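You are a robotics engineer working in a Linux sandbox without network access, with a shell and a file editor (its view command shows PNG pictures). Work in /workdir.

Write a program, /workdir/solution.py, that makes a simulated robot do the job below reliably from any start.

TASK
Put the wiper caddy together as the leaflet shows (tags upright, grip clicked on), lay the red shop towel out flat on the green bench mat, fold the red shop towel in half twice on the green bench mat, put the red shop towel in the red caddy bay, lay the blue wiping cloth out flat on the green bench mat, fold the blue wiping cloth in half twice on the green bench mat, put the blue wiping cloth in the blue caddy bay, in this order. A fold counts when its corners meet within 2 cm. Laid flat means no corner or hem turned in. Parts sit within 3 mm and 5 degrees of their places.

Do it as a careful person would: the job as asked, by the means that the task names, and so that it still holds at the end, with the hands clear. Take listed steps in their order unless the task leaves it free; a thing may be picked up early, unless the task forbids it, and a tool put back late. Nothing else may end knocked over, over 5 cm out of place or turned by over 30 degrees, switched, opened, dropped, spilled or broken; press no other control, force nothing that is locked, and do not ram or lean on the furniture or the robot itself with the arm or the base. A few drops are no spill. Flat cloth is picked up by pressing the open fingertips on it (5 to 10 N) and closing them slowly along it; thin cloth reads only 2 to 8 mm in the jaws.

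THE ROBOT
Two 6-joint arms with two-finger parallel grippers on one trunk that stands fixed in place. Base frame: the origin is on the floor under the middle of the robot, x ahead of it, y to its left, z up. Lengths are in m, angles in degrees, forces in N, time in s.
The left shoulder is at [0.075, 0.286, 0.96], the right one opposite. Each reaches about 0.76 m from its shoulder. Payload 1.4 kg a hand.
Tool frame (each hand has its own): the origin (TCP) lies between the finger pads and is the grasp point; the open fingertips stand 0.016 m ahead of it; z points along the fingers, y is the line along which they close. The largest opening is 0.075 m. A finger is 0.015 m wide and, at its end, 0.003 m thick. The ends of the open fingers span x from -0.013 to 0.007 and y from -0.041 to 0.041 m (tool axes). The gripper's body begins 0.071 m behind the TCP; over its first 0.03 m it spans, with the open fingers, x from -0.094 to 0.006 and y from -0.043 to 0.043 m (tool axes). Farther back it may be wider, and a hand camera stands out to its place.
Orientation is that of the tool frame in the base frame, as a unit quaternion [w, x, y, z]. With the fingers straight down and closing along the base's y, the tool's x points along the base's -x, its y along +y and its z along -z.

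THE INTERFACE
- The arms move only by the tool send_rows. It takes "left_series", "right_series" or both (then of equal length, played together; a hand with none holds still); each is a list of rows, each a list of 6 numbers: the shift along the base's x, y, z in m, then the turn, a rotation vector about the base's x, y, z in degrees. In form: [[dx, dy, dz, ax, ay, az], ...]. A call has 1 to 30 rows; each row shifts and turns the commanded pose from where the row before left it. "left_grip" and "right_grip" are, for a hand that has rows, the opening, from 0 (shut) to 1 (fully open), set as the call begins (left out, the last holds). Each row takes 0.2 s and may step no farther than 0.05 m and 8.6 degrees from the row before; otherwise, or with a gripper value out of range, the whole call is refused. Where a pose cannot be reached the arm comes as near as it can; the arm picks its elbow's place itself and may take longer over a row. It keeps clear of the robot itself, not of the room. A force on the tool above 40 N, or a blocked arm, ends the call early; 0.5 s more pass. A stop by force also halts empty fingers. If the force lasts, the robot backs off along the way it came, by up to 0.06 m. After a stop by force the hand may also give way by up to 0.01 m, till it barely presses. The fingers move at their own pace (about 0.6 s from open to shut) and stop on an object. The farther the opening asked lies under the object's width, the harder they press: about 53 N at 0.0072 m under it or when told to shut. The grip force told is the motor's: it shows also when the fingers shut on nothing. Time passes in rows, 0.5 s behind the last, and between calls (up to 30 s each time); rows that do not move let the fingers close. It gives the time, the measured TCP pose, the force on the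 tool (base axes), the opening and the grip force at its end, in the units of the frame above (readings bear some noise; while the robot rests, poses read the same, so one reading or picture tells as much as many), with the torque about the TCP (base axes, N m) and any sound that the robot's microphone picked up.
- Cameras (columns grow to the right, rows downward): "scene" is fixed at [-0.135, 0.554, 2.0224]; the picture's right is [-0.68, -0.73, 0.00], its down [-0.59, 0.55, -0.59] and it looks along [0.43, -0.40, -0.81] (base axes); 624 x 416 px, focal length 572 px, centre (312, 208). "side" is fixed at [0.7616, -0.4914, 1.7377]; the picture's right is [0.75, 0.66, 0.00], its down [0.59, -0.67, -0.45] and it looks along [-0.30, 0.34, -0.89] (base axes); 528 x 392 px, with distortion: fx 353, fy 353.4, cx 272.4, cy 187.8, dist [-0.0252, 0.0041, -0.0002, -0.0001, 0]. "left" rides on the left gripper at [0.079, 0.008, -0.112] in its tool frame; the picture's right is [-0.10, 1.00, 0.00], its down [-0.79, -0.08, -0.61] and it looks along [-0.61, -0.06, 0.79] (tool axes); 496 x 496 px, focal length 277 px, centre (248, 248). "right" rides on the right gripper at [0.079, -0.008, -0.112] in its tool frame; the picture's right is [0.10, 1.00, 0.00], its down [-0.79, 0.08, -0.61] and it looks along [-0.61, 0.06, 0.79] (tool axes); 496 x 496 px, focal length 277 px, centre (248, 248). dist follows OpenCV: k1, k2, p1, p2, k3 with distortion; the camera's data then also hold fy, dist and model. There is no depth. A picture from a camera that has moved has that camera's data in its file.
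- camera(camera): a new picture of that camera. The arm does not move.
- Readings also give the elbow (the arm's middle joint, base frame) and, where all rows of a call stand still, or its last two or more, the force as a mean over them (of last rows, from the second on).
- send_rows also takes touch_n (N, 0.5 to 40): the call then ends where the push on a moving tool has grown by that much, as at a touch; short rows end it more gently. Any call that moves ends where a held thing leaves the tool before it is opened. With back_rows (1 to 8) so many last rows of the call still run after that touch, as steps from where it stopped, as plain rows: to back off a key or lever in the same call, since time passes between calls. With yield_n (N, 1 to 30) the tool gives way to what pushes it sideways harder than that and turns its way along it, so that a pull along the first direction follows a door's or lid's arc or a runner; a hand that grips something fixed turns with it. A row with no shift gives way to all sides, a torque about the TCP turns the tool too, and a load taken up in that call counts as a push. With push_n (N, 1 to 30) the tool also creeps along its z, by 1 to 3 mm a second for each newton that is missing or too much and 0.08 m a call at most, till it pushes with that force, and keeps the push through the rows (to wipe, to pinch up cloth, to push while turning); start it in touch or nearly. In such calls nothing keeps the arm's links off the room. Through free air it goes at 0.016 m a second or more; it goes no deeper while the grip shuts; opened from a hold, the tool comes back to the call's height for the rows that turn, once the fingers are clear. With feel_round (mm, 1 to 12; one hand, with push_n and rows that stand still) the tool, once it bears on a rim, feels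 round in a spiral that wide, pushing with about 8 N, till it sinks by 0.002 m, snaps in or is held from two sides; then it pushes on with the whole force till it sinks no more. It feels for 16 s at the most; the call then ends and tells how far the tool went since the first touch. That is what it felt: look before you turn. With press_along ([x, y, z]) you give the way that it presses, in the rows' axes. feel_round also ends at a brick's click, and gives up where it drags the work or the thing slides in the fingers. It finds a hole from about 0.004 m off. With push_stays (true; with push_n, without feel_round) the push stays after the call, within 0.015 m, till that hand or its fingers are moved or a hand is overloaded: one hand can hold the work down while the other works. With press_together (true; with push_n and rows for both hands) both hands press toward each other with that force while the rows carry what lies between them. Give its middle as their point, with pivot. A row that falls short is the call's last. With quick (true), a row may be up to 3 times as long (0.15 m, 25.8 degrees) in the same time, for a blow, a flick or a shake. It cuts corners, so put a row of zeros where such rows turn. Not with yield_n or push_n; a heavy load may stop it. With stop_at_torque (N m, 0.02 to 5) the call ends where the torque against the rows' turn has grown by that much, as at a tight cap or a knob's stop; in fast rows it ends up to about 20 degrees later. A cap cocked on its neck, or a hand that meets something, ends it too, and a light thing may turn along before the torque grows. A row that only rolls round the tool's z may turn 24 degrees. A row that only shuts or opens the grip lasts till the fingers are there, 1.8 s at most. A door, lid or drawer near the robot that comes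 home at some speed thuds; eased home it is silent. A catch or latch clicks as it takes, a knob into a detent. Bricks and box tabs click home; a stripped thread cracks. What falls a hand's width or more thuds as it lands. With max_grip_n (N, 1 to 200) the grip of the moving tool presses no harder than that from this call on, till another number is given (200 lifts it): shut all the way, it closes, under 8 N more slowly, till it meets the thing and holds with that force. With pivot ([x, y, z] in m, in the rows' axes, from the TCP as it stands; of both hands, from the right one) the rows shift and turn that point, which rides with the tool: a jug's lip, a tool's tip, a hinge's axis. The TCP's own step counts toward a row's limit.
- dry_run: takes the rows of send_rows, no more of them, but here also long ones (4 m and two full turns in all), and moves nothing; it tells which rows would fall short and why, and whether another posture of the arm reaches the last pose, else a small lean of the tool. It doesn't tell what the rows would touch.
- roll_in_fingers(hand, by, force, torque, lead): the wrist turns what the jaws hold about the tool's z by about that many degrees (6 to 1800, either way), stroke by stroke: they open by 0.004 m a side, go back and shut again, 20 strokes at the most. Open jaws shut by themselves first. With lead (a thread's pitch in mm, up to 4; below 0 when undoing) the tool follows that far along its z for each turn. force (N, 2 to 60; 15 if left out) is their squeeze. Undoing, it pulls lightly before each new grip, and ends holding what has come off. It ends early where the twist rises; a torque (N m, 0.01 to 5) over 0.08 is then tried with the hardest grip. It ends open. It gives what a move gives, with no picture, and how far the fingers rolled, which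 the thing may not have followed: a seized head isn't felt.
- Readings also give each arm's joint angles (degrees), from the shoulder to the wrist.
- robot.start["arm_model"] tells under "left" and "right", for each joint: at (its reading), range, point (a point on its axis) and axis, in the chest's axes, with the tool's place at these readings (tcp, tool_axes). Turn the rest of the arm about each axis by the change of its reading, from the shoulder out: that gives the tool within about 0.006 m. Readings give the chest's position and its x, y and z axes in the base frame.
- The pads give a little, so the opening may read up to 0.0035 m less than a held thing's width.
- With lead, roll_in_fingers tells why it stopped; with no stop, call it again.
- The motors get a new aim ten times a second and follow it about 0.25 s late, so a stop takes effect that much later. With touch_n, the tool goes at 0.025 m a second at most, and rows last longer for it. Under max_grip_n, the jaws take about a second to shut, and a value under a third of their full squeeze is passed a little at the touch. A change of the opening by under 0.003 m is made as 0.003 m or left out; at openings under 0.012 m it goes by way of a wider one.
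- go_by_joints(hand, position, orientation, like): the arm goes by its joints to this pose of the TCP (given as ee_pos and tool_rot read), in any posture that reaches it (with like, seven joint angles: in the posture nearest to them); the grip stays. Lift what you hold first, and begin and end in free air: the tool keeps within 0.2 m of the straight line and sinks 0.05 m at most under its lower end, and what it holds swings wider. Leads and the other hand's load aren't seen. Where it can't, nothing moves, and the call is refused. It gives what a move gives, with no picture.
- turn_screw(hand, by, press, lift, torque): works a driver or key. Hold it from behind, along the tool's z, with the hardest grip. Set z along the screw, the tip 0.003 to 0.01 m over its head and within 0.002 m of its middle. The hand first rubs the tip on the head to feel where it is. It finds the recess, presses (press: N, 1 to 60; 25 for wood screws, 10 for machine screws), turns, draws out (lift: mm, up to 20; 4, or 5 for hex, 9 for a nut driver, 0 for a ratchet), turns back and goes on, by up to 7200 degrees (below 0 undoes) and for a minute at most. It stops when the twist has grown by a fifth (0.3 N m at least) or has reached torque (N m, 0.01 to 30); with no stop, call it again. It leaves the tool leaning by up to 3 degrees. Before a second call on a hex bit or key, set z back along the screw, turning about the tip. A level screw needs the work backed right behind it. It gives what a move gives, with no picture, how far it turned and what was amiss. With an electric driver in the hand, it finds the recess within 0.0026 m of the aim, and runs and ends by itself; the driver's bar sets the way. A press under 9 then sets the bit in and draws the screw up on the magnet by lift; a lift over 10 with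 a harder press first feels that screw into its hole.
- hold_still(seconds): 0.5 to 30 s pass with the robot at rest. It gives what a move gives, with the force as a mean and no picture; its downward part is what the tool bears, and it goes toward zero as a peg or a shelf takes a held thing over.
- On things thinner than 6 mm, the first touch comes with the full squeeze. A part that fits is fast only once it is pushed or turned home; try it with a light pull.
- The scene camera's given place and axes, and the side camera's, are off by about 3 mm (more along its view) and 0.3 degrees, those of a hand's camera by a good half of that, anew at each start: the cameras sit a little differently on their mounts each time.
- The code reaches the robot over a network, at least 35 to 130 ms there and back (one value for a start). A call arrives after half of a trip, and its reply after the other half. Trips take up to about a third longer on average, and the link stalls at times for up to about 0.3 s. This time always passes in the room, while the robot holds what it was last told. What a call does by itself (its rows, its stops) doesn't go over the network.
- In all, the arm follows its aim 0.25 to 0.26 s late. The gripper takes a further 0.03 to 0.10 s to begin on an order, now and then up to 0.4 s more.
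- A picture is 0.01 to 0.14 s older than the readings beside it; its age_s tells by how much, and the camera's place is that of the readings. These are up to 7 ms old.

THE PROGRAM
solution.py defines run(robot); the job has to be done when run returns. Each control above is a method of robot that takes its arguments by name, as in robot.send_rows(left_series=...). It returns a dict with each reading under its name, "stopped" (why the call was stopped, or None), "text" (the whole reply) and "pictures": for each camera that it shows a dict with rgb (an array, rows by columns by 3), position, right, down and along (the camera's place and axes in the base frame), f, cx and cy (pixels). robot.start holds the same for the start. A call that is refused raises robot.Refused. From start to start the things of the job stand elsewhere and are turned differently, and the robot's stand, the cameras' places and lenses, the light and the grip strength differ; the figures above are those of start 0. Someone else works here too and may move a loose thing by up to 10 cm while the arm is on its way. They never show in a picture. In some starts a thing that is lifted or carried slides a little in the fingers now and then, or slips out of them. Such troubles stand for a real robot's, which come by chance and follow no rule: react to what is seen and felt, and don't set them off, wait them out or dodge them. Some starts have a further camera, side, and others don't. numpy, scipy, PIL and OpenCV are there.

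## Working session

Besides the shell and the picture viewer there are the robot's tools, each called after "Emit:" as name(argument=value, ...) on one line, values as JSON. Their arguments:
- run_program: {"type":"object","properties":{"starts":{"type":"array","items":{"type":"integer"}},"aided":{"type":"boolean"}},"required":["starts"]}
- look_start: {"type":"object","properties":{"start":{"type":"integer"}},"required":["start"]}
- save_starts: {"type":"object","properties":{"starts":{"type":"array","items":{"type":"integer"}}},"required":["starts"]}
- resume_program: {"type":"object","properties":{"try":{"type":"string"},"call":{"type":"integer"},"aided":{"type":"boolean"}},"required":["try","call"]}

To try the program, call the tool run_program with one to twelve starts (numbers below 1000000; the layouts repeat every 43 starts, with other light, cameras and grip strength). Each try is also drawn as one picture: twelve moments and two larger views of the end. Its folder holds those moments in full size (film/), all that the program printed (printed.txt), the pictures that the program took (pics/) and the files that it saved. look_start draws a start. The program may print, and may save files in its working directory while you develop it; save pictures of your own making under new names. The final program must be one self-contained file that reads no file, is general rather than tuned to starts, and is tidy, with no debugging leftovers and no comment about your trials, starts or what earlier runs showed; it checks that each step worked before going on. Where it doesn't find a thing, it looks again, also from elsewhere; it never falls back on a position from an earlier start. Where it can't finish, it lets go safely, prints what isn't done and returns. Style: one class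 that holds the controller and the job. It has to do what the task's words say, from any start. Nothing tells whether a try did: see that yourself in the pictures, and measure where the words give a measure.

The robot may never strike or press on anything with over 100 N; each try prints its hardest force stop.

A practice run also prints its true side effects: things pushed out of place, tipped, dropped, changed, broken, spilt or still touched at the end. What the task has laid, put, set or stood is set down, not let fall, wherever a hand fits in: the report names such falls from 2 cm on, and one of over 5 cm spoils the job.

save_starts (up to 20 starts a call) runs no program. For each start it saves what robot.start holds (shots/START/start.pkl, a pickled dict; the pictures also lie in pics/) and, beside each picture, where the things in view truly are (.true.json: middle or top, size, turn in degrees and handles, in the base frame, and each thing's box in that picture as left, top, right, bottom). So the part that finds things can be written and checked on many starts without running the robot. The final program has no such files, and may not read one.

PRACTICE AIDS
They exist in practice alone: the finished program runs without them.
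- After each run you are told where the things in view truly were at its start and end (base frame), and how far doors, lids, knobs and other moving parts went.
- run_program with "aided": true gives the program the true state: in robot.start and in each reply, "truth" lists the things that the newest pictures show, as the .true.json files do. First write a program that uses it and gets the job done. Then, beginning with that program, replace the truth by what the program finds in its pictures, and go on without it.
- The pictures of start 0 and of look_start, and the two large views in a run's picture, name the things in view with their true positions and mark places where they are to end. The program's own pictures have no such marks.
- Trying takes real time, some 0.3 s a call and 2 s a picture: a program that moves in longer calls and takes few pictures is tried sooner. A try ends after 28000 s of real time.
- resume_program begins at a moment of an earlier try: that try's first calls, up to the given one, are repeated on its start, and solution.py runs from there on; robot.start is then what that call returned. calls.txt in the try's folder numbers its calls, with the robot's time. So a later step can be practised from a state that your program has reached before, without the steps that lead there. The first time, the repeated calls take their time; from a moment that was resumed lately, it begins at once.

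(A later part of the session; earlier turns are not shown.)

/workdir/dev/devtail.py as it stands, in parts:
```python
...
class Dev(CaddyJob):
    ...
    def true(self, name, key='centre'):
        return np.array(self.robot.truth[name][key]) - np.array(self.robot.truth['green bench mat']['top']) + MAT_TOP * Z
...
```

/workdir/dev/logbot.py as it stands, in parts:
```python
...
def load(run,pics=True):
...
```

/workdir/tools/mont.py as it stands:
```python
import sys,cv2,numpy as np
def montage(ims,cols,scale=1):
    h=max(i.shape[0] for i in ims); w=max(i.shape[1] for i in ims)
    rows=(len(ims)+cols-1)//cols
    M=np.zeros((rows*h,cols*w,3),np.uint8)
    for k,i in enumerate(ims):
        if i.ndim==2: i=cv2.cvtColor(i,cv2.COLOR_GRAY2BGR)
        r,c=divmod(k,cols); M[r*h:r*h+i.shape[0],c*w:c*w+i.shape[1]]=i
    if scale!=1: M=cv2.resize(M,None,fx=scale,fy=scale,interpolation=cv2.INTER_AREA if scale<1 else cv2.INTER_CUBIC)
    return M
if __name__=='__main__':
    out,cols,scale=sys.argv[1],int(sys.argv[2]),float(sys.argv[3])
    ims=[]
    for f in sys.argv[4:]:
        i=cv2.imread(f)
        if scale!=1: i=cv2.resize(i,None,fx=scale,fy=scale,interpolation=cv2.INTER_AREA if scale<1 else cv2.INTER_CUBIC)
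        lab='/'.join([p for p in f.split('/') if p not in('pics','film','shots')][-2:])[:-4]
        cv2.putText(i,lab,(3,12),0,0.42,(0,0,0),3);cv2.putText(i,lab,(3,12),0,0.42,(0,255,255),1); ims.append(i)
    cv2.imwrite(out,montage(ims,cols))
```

```bash
cd /workdir && cat src/15_parts.py src/30_assembly.py; cat exp/e11.py
```

```text
# ---------------------------------------------------------------- the caddy's parts

def prism(outline, half_depth):
    return np.vstack([np.add(outline, half_depth), np.subtract(outline, half_depth)])


def part_pieces(name, hidden=0.0):
    """The prisms by whose outlines a part is known, without what its lowest stretch hides.
    A part's frame has its origin under the part's middle and x along it."""
    if name == 'divider':
        return [prism([(x0, 0, z0), (x1, 0, z1)], 0.0025 * Y) for x0, z0, x1, z1 in
                ((-0.035, 0.084, 0.035, 0.084), (-0.096, 0.046, -0.05, 0.07), (0.05, 0.07, 0.096, 0.046))]
    if name == 'grip':
        half = np.array([(0, 0.008, 0), (0, 0.012, 0.0205), (0, 0.008, 0.026)])
        return [prism(np.r_[half, half[::-1] * [1, -1, 1]], 0.045 * X)]
    return [prism([(-0.03, 0, hidden), (0.03, 0, hidden), (0.03, 0, 0.07), (-0.03, 0, 0.07)], 0.002 * Y)]


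def part_tone(name, view):
    """An image in which the part stands out from what is around it by about 1."""
    if name not in view:
        r, g, b = np.moveaxis(cv2.GaussianBlur(view['image'], (0, 0), 0.8) + 25, 2, 0)
        view[name] = {'divider': 4 * np.log(g), 'grip': -1.5 * np.log(np.max([r, g, b], 0)),
                      'red tag': 1.4 * np.log(r / g), 'blue tag': 1.4 * np.log(b / r)}[name]
    return view[name]


def outline_match(name, pieces, views, poses, reach):
    """For many poses (an array of positions, one of rotations): how well the views show the part's outline there."""
    total, seen = 0, 0.15
    for view in views:
        tone, clear = part_tone(name, view), view['clear'].astype(np.float32)
        contrasts, shown, weights = [], [], []
        for piece in pieces:
            corners = project(view, poses[0][:, None] + piece @ poses[1].transpose(0, 2, 1))
            rings = np.arange(len(piece)).reshape(2, -1)
            first = corners[:, np.r_[rings.ravel(), rings[0]]]
            along = corners[:, np.r_[np.roll(rings, 1, 1).ravel(), rings[1]]] - first
            normal = unit(along[..., ::-1] * [1, -1])
            beside = normal @ corners.transpose(0, 2, 1) - (normal * first).sum(-1, keepdims=True)
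            outward = (beside.max(-1) < 0.01) * 1.0 - (beside.min(-1) > -0.01)
            points = first + along * np.linspace(0.1, 0.9, 5)[:, None, None, None]
            step = reach * outward[..., None] * normal
            contrasts.append(np.tanh(sample(tone, points - step) - sample(tone, points + step)))
            shown.append(sample(clear, points + 2 * step) * sample(clear, points - 2 * step))
            weights.append(np.sqrt(length(along)) * abs(outward))
        weights = np.hstack(weights)
        weights = np.dstack(shown) * weights / (5 * weights.sum(1, keepdims=True) + 1e-9)
        total, seen = total + (np.dstack(contrasts) * weights).sum((0, 2)), seen + weights.sum((0, 2))
    return total / seen


def fit_part(name, pieces, views, pose, spread):
    """The pose near the given one that matches the views best, and the match. The spread tells how
    far it may be off, as shifts along and turns about the part's own axes."""
    random = np.random.default_rng(0)
    middle, covariance = np.zeros(6), np.diag(np.square(spread))
    for reach in np.r_[np.linspace(3, 1.5, 6), [1.5] * 4]:
        twists = random.multivariate_normal(middle, covariance, 200, check_valid='ignore')
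        poses = carried(pose, twists[:, :3]), pose[1] @ Rotation.from_rotvec(twists[:, 3:]).as_matrix()
        match = outline_match(name, pieces, views, poses, reach)
        best = np.argsort(0.002 * ((twists / np.maximum(spread, 1e-5)) ** 2).sum(1) - match)[:20]
        middle, covariance = twists[best].mean(0), np.cov(twists[best].T) + 0.15 * covariance
    return compose(pose, (middle[:3], from_rotvec(middle[3:]))), match[best].mean()


def fit_standing_part(name, views, pose):
    pieces = part_pieces(name, STAND_DEPTH)
    return fit_part(name, pieces, views, pose, [0.003, 0.003, 0, 0, 0, 0.006 / PART_SIZE[name][0]])


def search_part(name, views, places):
    """The pose, upright at one of the places, at which the views show the part best, and the match."""
    pieces = part_pieces(name, STAND_DEPTH)
    inner = np.vstack([0.6 * piece + 0.4 * piece.mean(0) for piece in pieces])
    widest = np.ones([15 if name == 'divider' else 81] * 2, np.uint8)
    lacks = [view['clear'] * (1 - np.tanh(cv2.dilate(cv2.morphologyEx(part_tone(name, view), cv2.MORPH_TOPHAT, widest), disc(2))))
             for view in views]

    def promise(points):
        lack = np.max([sample(image, project(view, points)) for view, image in zip(views, lacks)], 0)
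        return (1 - lack) * np.any([sample(view['clear'], project(view, points)) for view in views], 0)

    places = places[np.argsort(-promise(places + pieces[0].mean(0)))[:2500]]
    leads = []
    for yaw in np.arange(0, 180, 0.7 / PART_SIZE[name][0]):
        likely = places[np.argsort(-promise(places[:, None] + inner @ turn(Z, -yaw)).mean(1))[:400]]
        match = outline_match(name, pieces, views, (likely, turn(Z, yaw)[None]), 2.5)
        leads.append((match.max(), (likely[match.argmax()], turn(Z, yaw))))
    leads.sort(key=lambda lead: -lead[0])
    return max((fit_standing_part(name, views, pose) for _, pose in leads[:4]), key=lambda fit: fit[1])


def search_leaflet(views):
    """The pose of the leaflet, which leans back beyond the mat: the middle of its lower edge, with z up along it."""
    _, width, height = LEAFLET_SIZE
    sheet = [prism([(0, -width / 2, 0), (0, width / 2, 0), (0, width / 2, height), (0, -width / 2, height)], 0.001 * X)]
    places = level_grid((0.17, -0.25), (0.42, 0.25), 0.008, 0.001).reshape(-1, 3)
    rotations = [turn(Z, yaw) @ turn(Y, LEAFLET_LEAN) for yaw in range(-24, 25, 2)]
    match = np.array([outline_match('divider', sheet, views, (places, rotation[None]), 4.0) for rotation in rotations])
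    rotation, place = np.unravel_index(match.argmax(), match.shape)
    return places[place], rotations[rotation]

    # ------------------------------------------------------------ finding and taking the parts

    def gap_to_things(self, hand, pose, opening, but=None):
        """The least distance from a hand to the caddy and the parts, and from all but its fingers to the bench."""
        centres, radii = (values[6:] for values in self.balls(hand, pose))
        jaws = jaw_points(pose, opening)
        boxes = [(compose(self.caddy, (np.array(foot), np.eye(3))), size) for foot, size in CADDY_WALLS]
        boxes += [(self.leaflet, LEAFLET_SIZE)] + [(place, PART_SIZE[name]) for name, place in self.parts.items() if name != but]
        return min((centres[:, 2] - radii).min(),
                   *(min(box_gap(jaws, *box).min(), (box_gap(centres, *box) - radii).min()) for box in boxes))

    def fly(self, goals, height=0.15, **options):
        """Move the hands to their poses over the top of everything on the bench."""
        return self.move({hand: [(at_height(position, max(position[2], height)), rotation)
                                 for position, rotation in (self.aim(hand), goal)] + [goal]
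                          for hand, goal in goals.items()}, **options)

    def find_part(self, name):
        """Search the bench for a part, and make sure of it from close by; gives the close views."""
        places = level_grid((-0.18, -0.66), (0.45, 0.2), 0.004, PART_FOOT[name]).reshape(-1, 3)
        places = places[(abs(carried(inverse(self.caddy), places)[:, :2]) - CADDY_HALF).max(1) > 0.01]
        for attempt in range(4):
            if attempt or not self.overview:
                self.overview = []
                for target, yaw in (((0.2, -0.08, 0), 20), ((0.25, -0.35, 0), -5), ((0.15, -0.48, 0), -45), ((-0.04, -0.5, 0), -75)):
                    self.fly({'right': self.view_pose('right', target, 0.4, yaw + 12 * attempt, 26)}, openings={'right': 0.0})
                    self.overview.append(self.look('right'))
            place = search_part(name, self.overview, places)[0]
            views = self.inspect_part(name, place)
            if views:
                return views
            if attempt:
                places = places[length(places - place[0]) > 0.03]
        raise RuntimeError(f'the {name} is not to be found standing on the bench')

    def inspect_part(self, name, place):
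        """Fix a part's pose from two close views; gives them, or None if the part is not there."""
        views = []
        top = carried(place, PART_SIZE[name][2] * Z)
        for off in (-45, 15):
            self.fly({'right': self.view_pose('right', top, 0.24, self.bearing('right', top) + off, 28)}, openings={'right': 0.03})
            views.append(self.look('right'))
        near = level_grid(place[0] - 0.012, place[0] + 0.012, 0.003, PART_FOOT[name]).reshape(-1, 3)
        place, match = search_part(name, views, near)
        say('INSPECT', name, match, place[0], heading(place[1][:, 0]))
        if match < PART_MATCH:
            return None
        self.parts[name] = place
        return views

    def plan_grasp(self, name):
        """The right hand's most upright pose, and its opening, for taking a part across its thickness."""
        place, size = self.parts[name], PART_SIZE[name]
        if name == 'grip':
            choices = itertools.product(range(-24, 65, 4), range(-32, 33, 4), (0, 15, -15, 30, -30, 42, -42, 54, -54), (0, 0.015, 0.028))
        else:
            choices = itertools.product(range(-24, 67, 3), [0], range(-15, 16, 5), (0, 0.008, 0.015))
        choices = sorted(choices, key=lambda c: np.hypot(c[0], 1.5 * c[1]) + abs(c[2]) + 700 * c[3])
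        for (lean, roll, skew, nearer), way in itertools.product(choices, (0, 180)):
            rotation = turn(Z, way + skew) @ turn(X, roll) @ hand_rotation(0, lean)
            overlap = {'grip': 0.009 + 0.012 * rotation[2, 2] ** 4, 'divider': 0.034}.get(name, 0.027)
            tips = at_height(0.006 * rotation[:, 2] - nearer * toward(way), size[2] - overlap)
            pose = compose(place, (tips - FINGERTIP * rotation[:, 2], rotation))
            if arm_joints('right', compose(self.bench, pose))[1] < -0.12:
                continue
            path = [pose, shifted(pose, 0.03 * Z), shifted(pose, -0.02 * pose[1][:, 2])]
            if min(self.room('right', p) for p in path) > 3:
                opening = next((width for width in np.arange(size[1] + 0.015, FULL_OPENING, 0.004)
                                if box_gap(jaw_points(pose, width), place, size).min() > 0.003), None)
                if opening and all(self.gap_to_things('right', p, opening, name) > 0.003 for p in path):
                    say('GRASP', name, lean, roll, skew, nearer, way, round(opening, 3))
                    return pose, opening
        raise RuntimeError(f'the {name} is out of reach')

    def holds_part(self, name):
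        return -0.0036 < self.opening('right') - PART_SIZE[name][1] < 0.006

    def take_part(self, name, views, wary):
        """Grasp a part and lift it clear; gives its pose in the right hand, or None if that failed.
        When wary, the hand stays off unless its last look shows the part still there."""
        grasp, opening = self.plan_grasp(name)
        back = -grasp[1][:, 2]
        self.fly({'right': shifted(grasp, 0.02 * back + 0.035 * Z)}, openings={'right': opening}, max_grip_n=200)
        views = views + [self.look('right')]
        planned = self.parts[name]
        say('LAST', fit_standing_part(name, views[-1:], planned)[1])
        if wary and fit_standing_part(name, views[-1:], planned)[1] < PART_MATCH / 2:
            return None
        place = fit_standing_part(name, views, planned)[0]
        grasp = compose(place, compose(inverse(planned), grasp))
        self.move({'right': shifted(grasp, 0.02 * back + 0.012 * Z)}, speed=0.06)
        self.move_on({'right': grasp}, speed=0.04)
        held = compose(inverse(self.pose('right')), place)
        self.set_fingers({'right': 0.0})
        self.report(name)
        if self.holds_part(name) and abs(held[1][1, 0]) < 0.35:
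            if self.shift(['right'], 0.035 * Z, speed=0.05) and self.holds_part(name):
                del self.parts[name]
                return held
        self.set_fingers({'right': self.opening('right') + 0.015})
        self.shift(['right'], 0.02 * back + 0.03 * Z, speed=0.08)
        return None

    def set_on_mat(self, name, held):
        """Set the part in the right hand down on the mat, where it can be taken from straight above."""
        place = np.array([-0.01, -0.04, MAT_TOP]), turn(Z, heading((self.aim('right')[1] @ held[1])[:, 0]))
        pose = compose(place, inverse(held))
        self.fly({'right': shifted(pose, 0.012 * Z)})
        self.move_on({'right': shifted(pose, -0.002 * Z)}, speed=0.03)
        self.set_fingers({'right': PART_SIZE[name][1] + 0.014})
        self.shift(['right'], -0.04 * pose[1][:, 2], speed=0.08)
        self.parts[name] = place

    # ------------------------------------------------------------ putting the caddy together

    def seat_of(self, name):
        """Where a part belongs."""
        position, yaw = PART_SEAT[name]
        return compose(self.caddy, (np.array(position), turn(Z, yaw)))

    def held_for(self, place, held):
        """How the hand holds a part, counted that way round in which it best reaches a place with it."""
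        across = np.sign(held[1][1, 1]) * Y
        held = held[0] * [1, 0, 1], from_rotvec(np.cross(held[1][:, 1], across)) @ held[1]
        return max((compose(held, (np.zeros(3), turn(Z, way))) for way in (0, 180)),
                   key=lambda held: self.room('right', compose(place, inverse(held))))

    def show_part(self, name, held):
        """Hold a part over the mat, and give its pose in the hand as both hands' cameras show it."""
        place = np.array([0.04, -0.07, 0.025]), np.eye(3)
        held = self.held_for(place, held)
        self.fly({'right': compose(place, inverse(held)), 'left': self.view_pose('left', place[0], 0.36, -70, 50)}, CARRY_HEIGHT)
        views = [self.look(hand) for hand in HANDS]
        self.park('left')
        tool = views[1]['tool']
        fits = [fit_part(name, part_pieces(name), views, compose(tool, held), np.array([0.003 * k, 0.001, 0.003 * k, 0.01, 0.04 * k, 0.01]))
                for k in (1, 3)]
        say('INHAND', name, [round(float(f[1]), 2) for f in fits], *[((compose(inverse(compose(tool, held)), f[0])[0] * 1000).round(1), np.degrees(to_rotvec(compose(tool, held)[1].T @ f[0][1])).round(1)) for f in fits])
        place, match = fits[int(fits[1][1] > fits[0][1] + 0.04)]
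        return compose(inverse(tool), place) if match > PART_MATCH - 0.1 else held

    def fit_in(self, name, held):
        """Carry the part in the right hand to its seat and put it in; tells whether it went in."""
        held = self.held_for(self.seat_of(name), held)
        corner, mouth = PART_SIZE[name][0] / 2 * X, PART_MOUTH[name]

        def tool(along, aside, height, rise=0.0):
            tilt = from_rotvec(rise / PART_SIZE[name][0] * Y)
            return compose(compose(self.seat_of(name), (corner + [along, aside, height] - tilt @ corner, tilt)), inverse(held))

        def offset():
            return carried(inverse(self.seat_of(name)), compose(self.pose('right'), held)[0])

        def down_to(height):
            off = offset()
            return self.holds_part(name) and off[2] < height and abs(off[1]) < 0.0045 and abs(off[0]) < 0.0065

        self.fly({'right': tool(0, 0, mouth + 0.025)}, CARRY_HEIGHT)
        if not self.holds_part(name):
            return False
        self.parts[name] = compose(self.pose('right'), held)
        moved = self.look('right')['caddy moved']
        del self.parts[name]
        if moved:
            return False
        self.report(name, held)
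        if name == 'grip':
            self.move({'right': tool(0, 0, mouth + 0.01)}, speed=0.05)
            self.move_on({'right': tool(0, 0, mouth + 0.003)}, speed=0.03)
            self.report(name, held)
            self.move_on({'right': tool(0, 0, mouth - 0.009)}, speed=0.03)
            self.report(name, held)
            rim = offset()[2]
            for along in (0, 0.0025, -0.0025, 0.005, -0.005):
                if not down_to(mouth - 0.005) and self.holds_part(name):
                    self.move({'right': [tool(along, 0.003, rim + 0.003), tool(along, 0.003, rim - 0.003),
                                         tool(along, -0.006, rim - 0.005), tool(along, 0.001, rim - 0.012)]}, speed=0.02)
                    self.report(name, held)
            went_in = down_to(mouth - 0.005) and self.push_home(shifted(self.pose('right'), -offset()[2] * Z))
            self.report(name, held)
        else:
            lead, wall = (0.0035, 0.0) if name == 'divider' else (0.006, 0.005)
            self.move({'right': tool(-lead, wall, mouth + 0.011, 0.012)}, speed=0.05)
            self.move_on({'right': tool(-lead, wall, mouth + 0.005, 0.012)}, speed=0.03)
            self.report(name, held)
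            self.move_on({'right': [tool(-lead, -wall, mouth + 0.005, 0.012), tool(-lead, -wall, mouth - 0.006, 0.012),
                                    tool(0.005, -wall, mouth - 0.006, 0.012), tool(0.004, -wall, mouth - 0.008),
                                    tool(0, 0, mouth - 0.014)]}, speed=0.02, spin=8)
            self.report(name, held)
            lowest = next(h for h in np.arange(-0.003, mouth, 0.002) if self.gap_to_things('right', tool(0, 0, h), 0.01) > 0.001)
            went_in = down_to(mouth - 0.007) and self.move({'right': tool(0, 0, lowest)}, speed=0.03) and down_to(max(lowest, 0) + 0.007)
            self.report(name, held)
        if not went_in:
            self.move({'right': tool(0, 0, mouth + 0.02)}, speed=0.04)
        return went_in

    def push_home(self, pose):
        """Push straight down from a pose, ever harder, until a click is heard; tells whether it was."""
        for force in (14, 22, 30):
            self.move({'right': self.pushing('right', pose, -force * Z)}, speed=0.04, rest=1)
            clicked = bool(re.search(r'heard:.*(snap|click)', self.reading['text']))
            if clicked or self.reading['stopped']:
                break
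        self.move({'right': pose}, speed=0.08)
        return clicked

    def off_seat(self, name):
        """How far a part is seen to be from its seat, as a twist in the seat's axes; None if it is not seen there."""
        seat, views = self.seat_of(name), []
        top = carried(seat, PART_SIZE[name][2] * Z)
        for yaw, slant in ((65, 55), (95, 50)) if 'tag' in name else ((-35, 35), (35, 35)):
            self.fly({'right': self.view_pose('right', top, 0.24, yaw, slant)}, openings={'right': 0.03})
            views.append(self.look('right'))
        place, match = fit_part(name, part_pieces(name, 0.05), views, self.seat_of(name), np.array([0.002, 0.001, 0.005, 0.01, 0.05, 0.01]))
        off = compose(inverse(self.seat_of(name)), place)
        say('SEAT', name, round(match, 2), (off[0] * 1000).round(1), np.degrees(to_rotvec(off[1])).round(1))
        return np.r_[off[0], to_rotvec(off[1])] if match > PART_MATCH - 0.1 else None

    def assemble(self, name):
        views = self.find_part(name)
        for attempt in range(7):
            held = self.take_part(name, views, attempt % 2 == 0)
            if held and (name != 'grip' or self.pose('right')[1][2, 2] < -0.998):
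                self.mark('taken')
                for again in range(4):
                    if self.fit_in(name, held):
                        self.set_fingers({'right': PART_SIZE[name][1] + 0.012})
                        self.shift(['right'], 0.05 * Z, speed=0.08)
                        self.parts[name] = self.seat_of(name)
                        return self.off_seat(name)
                    if not self.holds_part(name):
                        raise RuntimeError('DROPPED ' + name)
                    self.find_caddy()
                    held = self.show_part(name, held)
            if held:
                self.set_on_mat(name, held)
            views = self.inspect_part(name, self.parts.pop(name))
            if not views:
                self.overview = []
                views = self.find_part(name)
def run(robot):
    j=Dev(robot); j.calibrate(); j.mark('cal')
    for name in PART_SIZE:
        try: say('DONE',name,j.assemble(name) is not None); j.report(name)
        except RuntimeError as e: say('ERR',e)
        j.mark(name)
    j.fly({h:j.park_pose(h) for h in HANDS}); j.mark('end')
```

```bash
cd /workdir && ls dev exp runs | head -150; cat dev/last.sh dev/tops.py dev/mock.py; nproc; free -g
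```

```text
dev:
__pycache__
base0.py
cal004.pkl
cal004b.pkl
crop.py
devtail.py
dv.py
go.sh
hands.py
kin.py
last.sh
lib.py
logbot.py
mock.py
parts.py
rect.py
see.sh
see2.sh
seq.sh
sim0.py
t1.py
t10.py
t11.py
t12.py
t13.py
t14.py
t15.py
t16.py
t17.py
t18.py
t19.py
t2.py
t20.py
t21.py
t22.py
t23.py
t24.py
t25.py
t3.py
t4.py
t5.py
t6.py
t7.py
t8.py
t9.py
tips.py
tops.py
vis0.py

exp:
common.py
e1.py
e10.py
e11.py
e12.py
e13.py
e14.py
e15.py
e16.py
e17.py
e18.py
e19.py
e2.py
e20.py
e3.py
e4.py
e5.py
e6.py
e7.py
e8.py
e9.py
r.py

runs:
003_start0
004_start0
004_start1
004_start2
004_start8
005_start1
005_start2
006_start0
006_start1
006_start19
006_start25
007_start0
008_start0
008_start1
008_start10
008_start11
008_start2
008_start3
008_start4
008_start5
008_start6
008_start7
008_start8
008_start9
009_start9
010_start9
011_start9
012_start0
012_start1
012_start10
012_start11
012_start2
012_start3
012_start4
012_start5
012_start6
012_start7
012_start8
012_start9
013_start5
014_start5
015_start12
015_start13
015_start14
015_start15
015_start16
015_start17
015_start18
015_start19
015_start20
015_start21
015_start22
015_start23
016_start0
016_start1
016_start10
016_start11
016_start2
016_start3
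016_start4
016_start5
016_start6
016_start7
016_start8
016_start9
017_start0
017_start1
017_start10
017_start11
017_start13
017_start16
017_start19
017_start2
017_start21
017_start25
cd /workdir; date; R=$(ls runs | tail -1); cut -c1-${2:-200} runs/$R/dev.txt | grep -E "${1:-TOP|PINCH|>>}"; tail -5 runs/$R/printed.txt; cd dev; python3 tops.py ${R%_*} ${3:-0.0015} ${4:-5} ${R#*start}
"""tops.py run starts... : rectified surveys, one row per start (robot at the bottom)"""
from dv import *
def allp(f):
    out=[]
    try:
        with open(f,'rb') as h:
            while True: out.append(pickle.load(h))
    except Exception: return out
def topview(vs,lo=(-0.24,-0.21),hi=(0.21,0.24),step=0.002):
    G=level_grid(lo,hi,step,CLOTH_TOP)[::-1,::-1]; im=np.zeros(G.shape); best=np.full(G.shape[:2],9.0)
    for v in vs:
        if 'image' not in v: fill(v)
        px=project(v,G); d=np.where(sample(v['clear'].astype(np.float32),px)>0.99,length(G-v['camera'][0]),9.0)
        m=d<best; im[m]=sample(v['image'],px)[m]; best=np.minimum(best,d)
    px=lambda p:(int((G[0,0,1]-p[1])/step),int((G[0,0,0]-p[0])/step))
    return bgr(im),px
if __name__=='__main__':
    rows=[]; step=float(sys.argv[2]); N=int(sys.argv[3])
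    for s in sys.argv[4:]:
        run='%s_start%s'%(sys.argv[1],s); V=views(run,False); C=allp('/workdir/runs/%s/cloths.pkl'%run); P=dict(allp('/workdir/runs/%s/plans.pkl'%run)); row=[]
        for n,c in C:
            ns=c.get('ns') or [k for k in V if n-5<=k<=n and 'tool' in V[k] and V[k]['tool'][0][2]>0.15]
            im,px=topview([V[k] for k in ns],step=step); nm=NAME[c['colour']]
            if nm in V[n]['truth']:
                for k,p in enumerate(true(V[n],nm,'own_corners')): cv2.circle(im,px(p),2,[(0,255,255),(255,255,255),(0,0,0),(255,0,255)][k],-1)
            for h,pose in P.get(n,{}).items(): cv2.line(im,px(carried(pose,[0,0.016,0.016])),px(carried(pose,[0,-0.016,0.016])),(0,255,0),1)
            row.append(label(im,'%s/%d %.2f'%(s,n,V[n]['truth'].get(nm,{}).get('lies_open',0))))
        rows+=row+[row[0]*0]*(-len(row)%N)
    cv2.imwrite('/workdir/v/a.png',montage(rows,N))
"""kinematic mock: python3 dev/mock.py [start]"""
import sys,os,pickle,shutil,numpy as np,cv2,time
sys.path.insert(0,'/workdir'); import solution as S
from scipy.spatial.transform import Rotation as Ro
class Refused(Exception): pass
class Mock:
    Refused=Refused
    def __init__(s):
        s.st=pickle.load(open('/workdir/shots/0/start.pkl','rb')); s.t=0; s.P={}; s.op={h:0.075 for h in S.HANDS}
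        for h in S.HANDS:
            w,x,y,z=s.st[h+'_tool_rot']; s.P[h]=(np.array(s.st[h+'_ee_pos']),Ro.from_quat([x,y,z,w]).as_matrix())
        s.mount={h:S.compose(S.inverse(s.P[h]),S.CaddyJob.given_camera(s.st['pictures'][h])) for h in S.HANDS}
        s.rng=np.random.default_rng(0); s.k=0; s.draw(); s.start=dict(s.read(),pictures={c:s.pic(c) for c in s.st['pictures']})
    def draw(s):
        s.map=np.full((1600,1200,3),170,np.uint8)
        def poly(p,c): cv2.fillPoly(s.map,[((np.array(p)+[0.425,0.8])*1000).astype(np.int32)],c)
        sq=np.array([[1,1],[-1,1],[-1,-1],[1,-1]])
        poly(sq*0.165,(50,120,90)); poly(sq*S.PATCH_HALF+[0.04-0.097,-0.305],(190,50,50)); poly(sq*S.PATCH_HALF+[0.04+0.097,-0.305],(60,100,200))
        c=(170,60,60) if int(sys.argv[1] if len(sys.argv)>1 else 0)%2==0 else (60,100,190)
        if s.k==0: poly(sq*0.07+s.rng.normal(0,0.02,(4,2))+[-0.06,0.33],c)
        else: poly(sq*0.13@S.turn(S.Z,s.rng.normal(0,20)/s.k**2)[:2,:2]+s.rng.normal(0,0.03,(4,2))/s.k**3,c)
    def pic(s,c):
        p=dict(s.st['pictures'][c]); cam=S.compose(s.P[c],s.mount[c]) if c in S.HANDS else S.CaddyJob.given_camera(p)
        p['position']=cam[0]; p['right'],p['down'],p['along']=cam[1].T; H,W=p['rgb'].shape[:2]
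        v={'camera':cam,'focus':np.array([p['f']]*2),'centre':np.array([p['cx'],p['cy']])-0.5,'lens':np.array(p.get('dist',[0,0])[:2],float)}
        g=S.on_plane(v,np.dstack(np.meshgrid(np.arange(W),np.arange(H))),0.743)
        p['rgb']=cv2.GaussianBlur(cv2.remap(s.map,((g[...,:2]+[0,0.8])*1000).astype(np.float32),None,1,borderValue=(150,150,150)),(0,0),0.7); return p
    def truth(s):
        return [dict(name=n,centre=[0.4,0,0.75],top=[0.425,0,0.742],own_corners=[[0.4,0,0.75]]*4,lies_open=0.5,yaw=0,tilt=0) for n in ('green bench mat','red shop towel','blue wiping cloth','divider','red tag','blue tag','carry grip')]
    def read(s,stopped=None):
        r={'time':s.t,'stopped':stopped,'text':'time','pictures':{},'truth':s.truth()}
        for h in S.HANDS:
            x,y,z,w=Ro.from_matrix(s.P[h][1]).as_quat(); r.update({h+'_ee_pos':s.P[h][0].tolist(),h+'_tool_rot':[w,x,y,z],h+'_opening':max(0.0015,s.op[h]),h+'_grip_force':50,h+'_ft_force':[0,0,0],h+'_moment':[0,0,0]})
        return r
    def camera(s,camera): return {'pictures':{camera:s.pic(camera)},'truth':s.truth()}
    def hold_still(s,seconds): s.t+=seconds; return s.read()
    def send_rows(s,**k):
        laid=False
        for h in S.HANDS:
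            rows=k.get(h+'_series',[]); assert len(rows)<=30
            if h+'_grip' in k:
                assert rows; laid|=s.op[h]==0 and k[h+'_grip']>0 and s.P[h][0][2]<0.78; s.op[h]=k[h+'_grip']*0.075
            for r in rows:
                f=3 if k.get('quick') else 1
                assert S.length(r[:3])<=0.05*f and S.length(r[3:])<=8.6*f
                s.P[h]=S.nudged(s.P[h],np.r_[r[:3],np.radians(r[3:])])
            if rows: n=len(rows)
        if laid: s.k+=1; s.draw()
        s.t+=0.6+0.2*n; return s.read()
d='/tmp/mock/x_start%s'%(sys.argv[1] if len(sys.argv)>1 else 0); shutil.rmtree(d,True); os.makedirs(d); os.chdir(d)
t=time.time(); m=Mock(); S.run(m); print('ok sim %.0f real %.0f'%(m.t,time.time()-t))
2
               total        used        free      shared  buff/cache   available
Mem:               3           0           3           0           0           3
Swap:              0           0           0
```

```bash
cd /workdir && for r in 034 037 040; do echo == $r; cut -c1-230 runs/${r}_start7/dev.txt | grep -E "TOP|PINCH|HANG" | head -40; done; ls runs | grep -E "^0(1[89]|2|3)" | tr '\n' ' '
```

```text
== 034
HANG pushed [[-0.095, 0.154, 0.003], [-0.091, -0.125, 0.003], [-0.092, -0.121, 0.004], [-0.092, 0.14, 0.005]] [  4.  14. 261. 265. 275. 279.]
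PINCH hem [-1.  -0.5 -0.5 -0.5  0. ]
PINCHH 0.005
HANG hem [[-0.105, 0.137, 0.003], [-0.097, -0.115, 0.003], [-0.097, -0.114, 0.005], [-0.099, 0.125, 0.005]] [  2.  14. 239. 240. 251. 252.]
PINCH room 45 20 0 [ 0. -2.  0.  1.]
HANG rolled [[-0.107, 0.132, 0.003], [-0.097, -0.114, 0.003], [-0.098, -0.112, 0.004], [-0.1, 0.12, 0.006]] [  2.  14. 232. 234. 244. 246.]
PINCHS 0.0018
HANG spine [[-0.101, 0.133, 0.003], [-0.097, -0.114, 0.003], [-0.095, -0.11, 0.005], [-0.089, 0.121, 0.006]] [  5.  17. 231. 235. 243. 247.]
HANG up [[-0.099, -0.084, 0.014], [-0.1, -0.096, 0.016], [-0.096, -0.096, 0.022], [-0.08, -0.079, 0.028]] [ 7. 12. 15. 24. 24. 29.]
PINCH w 0.10154509789306923 0.10640105129259876
HANG down [[-0.093, -0.033, 0.003], [-0.093, -0.035, 0.005], [-0.089, -0.03, 0.007], [-0.064, -0.015, 0.004]] [ 3.  6.  7. 29. 34. 35.]
TOP 182 0.0196 0.26 [[-0.093, -0.032, 0.003], [-0.094, -0.034, 0.005], [-0.089, -0.03, 0.007], [-0.064, -0.015, 0.005]]
HANG end [[-0.093, -0.032, 0.003], [-0.094, -0.034, 0.005], [-0.089, -0.03, 0.007], [-0.064, -0.015, 0.005]] [ 3.  6.  7. 29. 34. 36.]
PINCHE pressed t 274.9 op 50.0 outer -6.4 inner 43.6 along -1.3 z 5.8 roll 4.0 [1.4, 2.0, 6.2] 0.0
PINCHE step t 276.6 op 3.2 outer 26.8 inner 30.0 along -4.4 z 8.9 roll 2.8 [1.6, 2.5, 6.8] 29.8
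PINCHE shut t 277.3 op 3.0 outer 27.2 inner 30.2 along -4.4 z 8.7 roll 3.0 [-0.4, 0.7, 7.0] 53.0
HANG shut [[-0.094, -0.032, 0.003], [-0.094, -0.033, 0.005], [-0.091, -0.02, 0.007], [-0.064, -0.015, 0.005]] [ 2. 13. 13. 28. 35. 35.]
HANG lift [[-0.094, -0.031, 0.003], [-0.094, -0.032, 0.005], [-0.093, -0.02, 0.007], [-0.064, -0.014, 0.005]] [ 2. 12. 12. 30. 35. 35.]
PINCHE lift t 278.8 op 3.0 outer 28.8 inner 31.8 along -5.8 z 31.9 roll 0.8 [-2.4, -2.0, -0.3] 53.0
HANG up [[0.113, -0.249, 0.111], [0.081, -0.239, 0.112], [0.083, -0.247, 0.128], [0.11, -0.269, 0.121]] [18. 23. 34. 35. 36. 43.]
HANG down [[0.091, -0.26, 0.005], [0.068, -0.244, 0.007], [0.078, -0.242, 0.005], [0.108, -0.284, 0.011]] [10. 22. 28. 30. 52. 57.]
HANG end [[0.091, -0.26, 0.005], [0.066, -0.241, 0.006], [0.076, -0.241, 0.005], [0.105, -0.283, 0.012]] [10. 24. 28. 31. 52. 58.]
== 037
185 scoop 7r 2s t=274 | l [-16.9, 110.9, 36.7] e[6.3, 29.6, 6.2] F[-0.2, -0.3, 0.2] op 45.2/0  STOP stopped in row 7 (left hand): the force on the tool passed its limit at 40 N (the readings are from after the stop); the commanded
PINCHE in op 45.2/0 lower -3.4 z 5.5 30.86627999343094
HANG in [[-93, -32, 3], [-94, -34, 5], [-89, -30, 7], [-64, -15, 5]] [ 3.  6.  7. 29. 34. 36.]
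PINCHE shut op 2.7/53 lower 24.4 z 24.8 45.23230638323734
HANG shut [[-93, -33, 3], [-94, -35, 5], [-90, -32, 7], [-64, -15, 5]] [ 3.  5.  5. 31. 34. 36.]
PINCHE hang op 2.7/52 lower 36.1 z 144.5 12.573875755061161
HANG hang [[-83, 57, 13], [-90, 42, 16], [-79, 36, 21], [-65, 48, 37]] [13. 17. 23. 24. 31. 33.]
== 040
PINCH edges [-0.5 -0.5  0.   0.   0.   0.   0. ] [-0.5 -0.5  0.   0.   0.   0.   0. ] [0.03 0.02 0.02 0.01 0.02 0.01 0.01]
PINCH edges [-0.5 -0.5 -0.5  0.   0.   0.5  0.5] [9.  9.5 9.5 9.5 9.5 9.  9. ] [0.3  0.32 0.25 0.31 0.28 0.34 0.32]
PINCH edges [-1.  -0.5 -0.5  0.   0.   0.   0.5] [10.  11.  11.  11.  11.  10.5 10. ] [0.27 0.31 0.33 0.34 0.3  0.37 0.33]
PINCH edges [-1.5 -1.5 -1.  -1.  -1.  -0.5  0. ] [6.5 7.  7.  7.  7.  7.  6.5] [0.27 0.32 0.35 0.23 0.18 0.3  0.3 ]
PINCHH 0.0 [1 1 1 1 1 1 1 1 1]
HANG hem [[-96, 152, 3], [-93, -122, 3], [-93, -119, 5], [-93, 139, 5]] [  4.  13. 258. 261. 271. 274.]
PINCH edges [-1.  -1.  -1.  -1.   0.   0.5  0.5] [5.5 5.5 6.  6.  6.  6.  5.5] [0.31 0.33 0.21 0.18 0.22 0.28 0.21]
PINCHH 0.002 [1 1 1 1 1 1 1 1 1]
HANG hem [[-96, 152, 3], [-93, -122, 7], [-103, -103, 3], [-97, 132, 3]] [ 20.  22. 235. 254. 255. 274.]
PINCH edges [-1.  -1.  -1.  -1.  -0.5  0.   0.5] [ 5.   4.5 -1.  11.5 -0.5  0.   4. ] [0.19 0.27 0.04 0.16 0.07 0.08 0.12]
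PINCH edges [-1.5 -1.5 -1.5 -1.5 -0.5 -0.5  0. ] [15.  14.5 15.5 18.5 17.  15.  14.5] [0.12 0.37 0.12 0.19 0.19 0.23 0.33]
PINCH edges [-1.5 -1.5 -1.5 -1.5 -1.  -0.5  0. ] [10.  10.  -1.5 17.5 14.  10.   9.5] [0.15 0.38 0.07 0.17 0.09 0.17 0.34]
PINCHH 0.0025 [0 0 0 0 0 0 0 0 0]
HANG hem [[-105, 140, 3], [-108, -105, 4], [-113, -97, 3], [-99, 124, 5]] [  9.  17. 221. 229. 237. 245.]
PINCHS 0.002 [-47. -24.   0.  10.] [  0. -10.   0.   1.]
HANG spine [[-101, 130, 3], [-107, -106, 4], [-111, -98, 4], [-92, 116, 5]] [  9.  17. 215. 223. 228. 236.]
HANG up2 [[-83, 171, 12], [-106, 148, 18], [-107, 152, 28], [-75, 177, 36]] [11. 26. 33. 35. 41. 46.]
TOP 200 blue 0.0191 0.26 [[148, 128, 148, 134], [1, 10, 6, 18], 11] t=290
HANG top [[-95, 139, 3], [-109, 133, 3], [-113, 121, 4], [-87, 135, 8]] [10. 13. 15. 23. 25. 30.]
PINCH scoop 66 [-0.0003  0.0001 -0.0001] [-0.0003  0.0004  0.0004]
HANG scoop [[-95, 139, 3], [-109, 133, 3], [-113, 121, 4], [-87, 135, 8]] [10. 13. 15. 23. 25. 30.]
HANG in [[-95, 139, 3], [-109, 133, 3], [-113, 121, 3], [-87, 135, 8]] [10. 13. 15. 23. 25. 30.]
PINCHE 0.0027
HANG shut [[-96, 139, 3], [-109, 133, 3], [-113, 121, 3], [-87, 135, 8]] [11. 13. 14. 23. 25. 30.]
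HANG over [[113, -426, 23], [123, -464, 83], [116, -472, 86], [114, -419, 47]] [11. 25. 58. 66. 72. 78.]
HANG rim [[112, -439, 28], [97, -446, 32], [84, -431, 36], [111, -419, 41]] [17. 20. 24. 30. 30. 32.]
HANG down [[109, -380, 12], [93, -384, 13], [80, -371, 7], [104, -365, 7]] [17. 17. 19. 23. 25. 31.]
HANG bay [[110, -380, 12], [93, -384, 13], [79, -369, 7], [105, -365, 7]] [17. 17. 21. 23. 26. 33.]
018_start0 018_start1 018_start19 018_start3 018_start8 018_start9 019_start0 019_start1 019_start11 019_start14 019_start19 019_start2 019_start22 019_start25 019_start3 019_start4 019_start5 019_start8 020_start11 021_start11 022_start0 022_start1 022_start11 022_start19 022_start2 022_start25 022_start3 022_start5 023_start11 024_start11 025_start7 026_start7 027_start7 028_start7 029_start7 030_start7 031_start7 032_start7 033_start7 034_start7 035_start7 036_start7 037_start7 038_start7 039_start7 
```

```bash
cd /workdir && grep -l "plan_lay\|likely_hems" exp/*.py; for f in exp/e12.py exp/e13.py; do echo "== $f"; grep -n "def run" -A32 $f | cut -c1-220; done; cat dev/dv.py | cut -c1-220; cat dev/logbot.py
```

```text
exp/e13.py
exp/e14.py
exp/e15.py
exp/e7.py
exp/e9.py
== exp/e12.py
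25:def run_cloth(robot):
26-    j=Dev(robot); j.restore('016_start11',199); col='blue'; j.nm=NAME[col]
27-    cloth=top(j,col)
28-    for k in (0,1,0):
29-        stretch(j,cloth,k,3.0); cloth=top(j,col); j.mark('s')
30-run_parts=run
31:def run(robot):
32-    (run_cloth if robot.start['time']>1 else run_parts)(robot)
== exp/e13.py
import sys,pickle,cv2,numpy as np
sys.path.insert(0,'/workdir/dev'); sys.path.insert(0,'/workdir/tools')
from lib import *
from mont import montage
from logbot import load
np.set_printoptions(precision=4,suppress=True,linewidth=200)
def views(run,pics=True):
    out={}
    with open('/workdir/runs/%s/views.pkl'%run,'rb') as f:
        while True:
            try: v=pickle.load(f)
            except Exception: break
            out[v['n']]=v
    for v in out.values(): v['run']=run; v['gain']=next((u['gain'] for u in out.values() if u['name']==v['name'] and u.get('gain') is not None),1)
    if pics:
        for v in out.values(): fill(v)
    return out
def fill(v):
    rgb=cv2.imread('/workdir/runs/%s/im/%04d_%s.png'%(v['run'],v['n'],v['name']))[...,::-1]
    v['image']=rgb.astype(np.float32)*v.get('gain',1); v.update(colour_masks(v['image'])); return v
def bgr(im): return np.ascontiguousarray(np.clip(im,0,255).astype(np.uint8)[...,::-1])
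def label(i,t,y=12):
    cv2.putText(i,t,(3,y),0,0.42,(0,0,0),3);cv2.putText(i,t,(3,y),0,0.42,(0,255,255),1); return i
class Off(CaddyJob):
    def __init__(s,v):
        s.bench=v['bench']; s.caddy=v['caddy']; s.v=v
        s.play={h:np.zeros(6) for h in HANDS}; s.error={h:np.zeros(len(ERROR_SPREAD)) for h in HANDS}
    def pose(s,h): return s.v['hands'][h][0]
    def opening(s,h): return s.v['hands'][h][1]
_fill=fill
def fill(v):
    _fill(v); j=Off(v); name=v['name']
    balls=[b for h in HANDS if h!=name for b in zip(*j.balls(h,j.pose(h)))]
    v['clear']=1-hidden_pixels(v,j.opening(name) if name in HANDS else 0,balls); return v
def true(v,name,key='centre'): return np.array(v['truth'][name][key])-np.array(v['truth']['green bench mat']['top'])+MAT_TOP*Z
NAME = {'red': 'red shop towel', 'blue': 'blue wiping cloth'}
import pickle,time,numpy as np,cv2,os
class Log:
    """dev wrapper: records every call"""
    def __init__(s,robot):
        s._r=robot; s.start=robot.start; s.Refused=robot.Refused; s.n=0; s.f=open('log.pkl','wb'); s.t0=time.time()
        os.makedirs('im',exist_ok=True)
        s.truth={}
        s._rec('start',{},robot.start,0)
    def _rec(s,name,kw,r,dt):
        d=dict(r); P={}
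        for c,p in (r.get('pictures') or {}).items():
            p=dict(p); fn='im/%04d_%s.png'%(s.n,c); cv2.imwrite(fn,p.pop('rgb')[...,::-1],[cv2.IMWRITE_PNG_COMPRESSION,1]); p['file']=fn; P[c]=p
        d['pictures']=P
        for t in r.get('truth') or []: s.truth[t['name']]=t
        pickle.dump((s.n,name,kw,d,dt),s.f); s.f.flush()
    def __getattr__(s,name):
        fn=getattr(s._r,name)
        def call(**kw):
            t=time.time(); s.n+=1
            r=fn(**kw); s._rec(name,kw,r,time.time()-t); return r
        return call
def load(run,pics=True):
    out=[]
    with open(run+'/log.pkl','rb') as f:
        while True:
            try: e=pickle.load(f)
            except Exception: break
            if pics:
                for p in e[3]['pictures'].values(): p['rgb']=cv2.imread(run+'/'+p['file'])[...,::-1].copy()
            out.append(e)
    return out
```

```bash
cd /workdir && ls shots | tr '\n' ' '; python3 - <<'E'
import json,glob,numpy as np
for s in range(32):
    T={}
    for f in glob.glob(f'shots/{s}/**/*.true.json',recursive=True):
        d=json.load(open(f)); d=d if isinstance(d,list) else d.get('things',d)
        for t in d: T[t['name']]=t
    if 'green bench mat' not in T: continue
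    m=np.array(T['green bench mat']['top'])[:2]
    print(s,m,*['%s %s %s'%(n[:8],((np.array(T[n]['centre'])[:2]-m)*1000).round().astype(int),T[n].get('yaw')) for n in ('carry grip','divider','red tag','blue tag') if n in T])
print(T['red shop towel'])
E
```

```text
0 1 10 11 12 13 14 15 16 17 18 19 2 20 21 22 23 24 25 26 27 28 29 3 30 31 4 5 6 7 8 9 0 [0.425 0.   ] carry gr [ 300 -234] 82.0 divider [ -82 -488] -26.0 red tag [  80 -484] -14.0 blue tag [ 259 -457] 1.0
1 [0.425 0.   ] carry gr [ 338 -277] 112.0 divider [ -57 -459] -1.0 red tag [  99 -501] 30.0 blue tag [ 234 -488] -4.0
2 [0.425 0.   ] carry gr [206 -25] 78.0 divider [ -56 -472] 8.0 red tag [  95 -451] -5.0 blue tag [ 205 -497] -30.0
3 [0.425 0.   ] carry gr [244 -62] 90.0 divider [ -65 -461] -4.0 red tag [  96 -457] -16.0 blue tag [ 324 -404] 30.0
4 [ 0.425 -0.05 ] carry gr [200  25] 124.0 divider [ -75 -468] 1.0 red tag [  77 -456] 6.0 blue tag [ 172 -469] -7.0
5 [0.425 0.   ] carry gr [ 215 -113] -71.0 divider [ -80 -498] -18.0 red tag [  78 -491] 26.0 blue tag [ 224 -480] 24.0
6 [0.425 0.   ] carry gr [ 183 -112] -93.0 divider [ -66 -489] -19.0 red tag [  82 -488] 7.0 blue tag [ 188 -479] -22.0
7 [0.425 0.   ] carry gr [ 196 -136] 57.0 divider [ -74 -490] 21.0 red tag [ 103 -460] 5.0 blue tag [ 278 -456] 9.0
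8 [ 0.375 -0.05 ] carry gr [ 205 -108] 60.0 divider [ -59 -466] 8.0 red tag [ 102 -459] 0.0 blue tag [ 196 -491] 6.0
9 [0.425 0.   ] carry gr [ 185 -111] 2.0 divider [ -72 -455] 7.0 red tag [  82 -448] 0.0 blue tag [ 285 -387] -7.0
10 [0.425 0.   ] carry gr [183  -5] -132.0 divider [ -56 -473] -4.0 red tag [  96 -483] 10.0 blue tag [ 226 -459] -20.0
11 [ 0.375 -0.15 ] carry gr [183   1] 38.0 divider [ -38 -508] -2.0 red tag [  95 -455] 0.0 blue tag [ 291 -396] 14.0
12 [ 0.375 -0.05 ] carry gr [ 190 -105] 166.0 divider [ -65 -460] -6.0 red tag [ 104 -457] 5.0 blue tag [ 295 -364] 12.0
13 [ 0.425 -0.05 ] carry gr [195 -11] 115.0 divider [ -54 -460] 1.0 red tag [  98 -474] 0.0 blue tag [ 297 -439] 23.0
14 [0.425 0.   ] carry gr [195 -82] -92.0 divider [ -64 -467] 13.0 red tag [  97 -456] 11.0 blue tag [ 193 -507] 32.0
15 [0.425 0.   ] carry gr [203 -66] -89.0 divider [ -66 -469] -3.0 red tag [  89 -452] -2.0 blue tag [ 242 -447] -8.0
16 [0.425 0.   ] carry gr [207 -74] -98.0 divider [ -78 -500] -6.0 red tag [  97 -461] -8.0 blue tag [ 322 -422] -24.0
17 [0.425 0.   ] carry gr [ 220 -106] -87.0 divider [ -49 -501] -17.0 red tag [ 106 -478] 6.0 blue tag [ 275 -463] 10.0
18 [0.425 0.   ] carry gr [223 -59] -90.0 divider [ -63 -498] -31.0 red tag [  96 -488] -33.0 blue tag [ 215 -473] 18.0
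19 [0.425 0.   ] carry gr [ 298 -252] 149.0 divider [ -66 -495] -15.0 red tag [  86 -503] 9.0 blue tag [ 196 -500] -18.0
20 [0.425 0.   ] carry gr [203 -65] -113.0 divider [ -66 -457] -5.0 red tag [  97 -465] 6.0 blue tag [ 275 -451] 12.0
21 [0.425 0.   ] carry gr [ 242 -129] 82.0 divider [ -64 -483] 2.0 red tag [ 103 -460] 3.0 blue tag [  72 -539] 24.0
22 [ 0.425 -0.05 ] carry gr [158 -98] 73.0 divider [ -62 -479] -9.0 red tag [ 100 -497] 6.0 blue tag [ 213 -492] -36.0
23 [0.425 0.   ] carry gr [188 -33] -169.0 divider [ -63 -478] 16.0 red tag [  88 -473] 24.0 blue tag [ 238 -471] -16.0
24 [0.425 0.   ] carry gr [198 -18] 125.0 divider [ -50 -492] 10.0 red tag [ 102 -463] -8.0 blue tag [ 312 -398] -34.0
25 [ 0.375 -0.15 ] carry gr [ 308 -327] -32.0 divider [ -76 -470] -2.0 red tag [  91 -498] 16.0 blue tag [ 194 -506] -9.0
26 [0.425 0.   ] carry gr [240 -45] 147.0 divider [ -59 -489] 7.0 red tag [ 103 -483] 14.0 blue tag [ 225 -455] -16.0
27 [0.425 0.   ] carry gr [ 252 -101] -100.0 divider [ -54 -497] -25.0 red tag [  90 -464] -2.0 blue tag [ 255 -476] -14.0
28 [0.425 0.   ] carry gr [221 -51] 96.0 divider [ -71 -472] 20.0 red tag [ 105 -485] 10.0 blue tag [ 216 -478] 5.0
29 [0.425 0.   ] carry gr [198 -21] 25.0 divider [ -59 -473] 18.0 red tag [  85 -446] -2.0 blue tag [ 235 -478] 2.0
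30 [0.425 0.   ] carry gr [221 -86] -91.0 divider [ -65 -456] -4.0 red tag [  82 -445] 0.0 blue tag [ 100 -524] 3.0
31 [0.425 0.   ] carry gr [242 -36] -88.0 divider [ -82 -492] -27.0 red tag [  61 -472] -3.0 blue tag [ 318 -365] -23.0
{'name': 'red shop towel', 'centre': [0.363, 0.287, 0.757], 'corners': [[0.249, 0.231, 0.746], [0.457, 0.253, 0.744], [0.416, 0.357, 0.761], [0.295, 0.321, 0.749]], 'top_z': 0.803, 'own_corners': [[0.406, 0.311, 0.741], [0.457, 0.253, 0.744], [0.26, 0.268, 0.741], [0.318, 0.351, 0.741]], 'lies_open': 0.27, 'box': [328, 30, 443, 202]}
```

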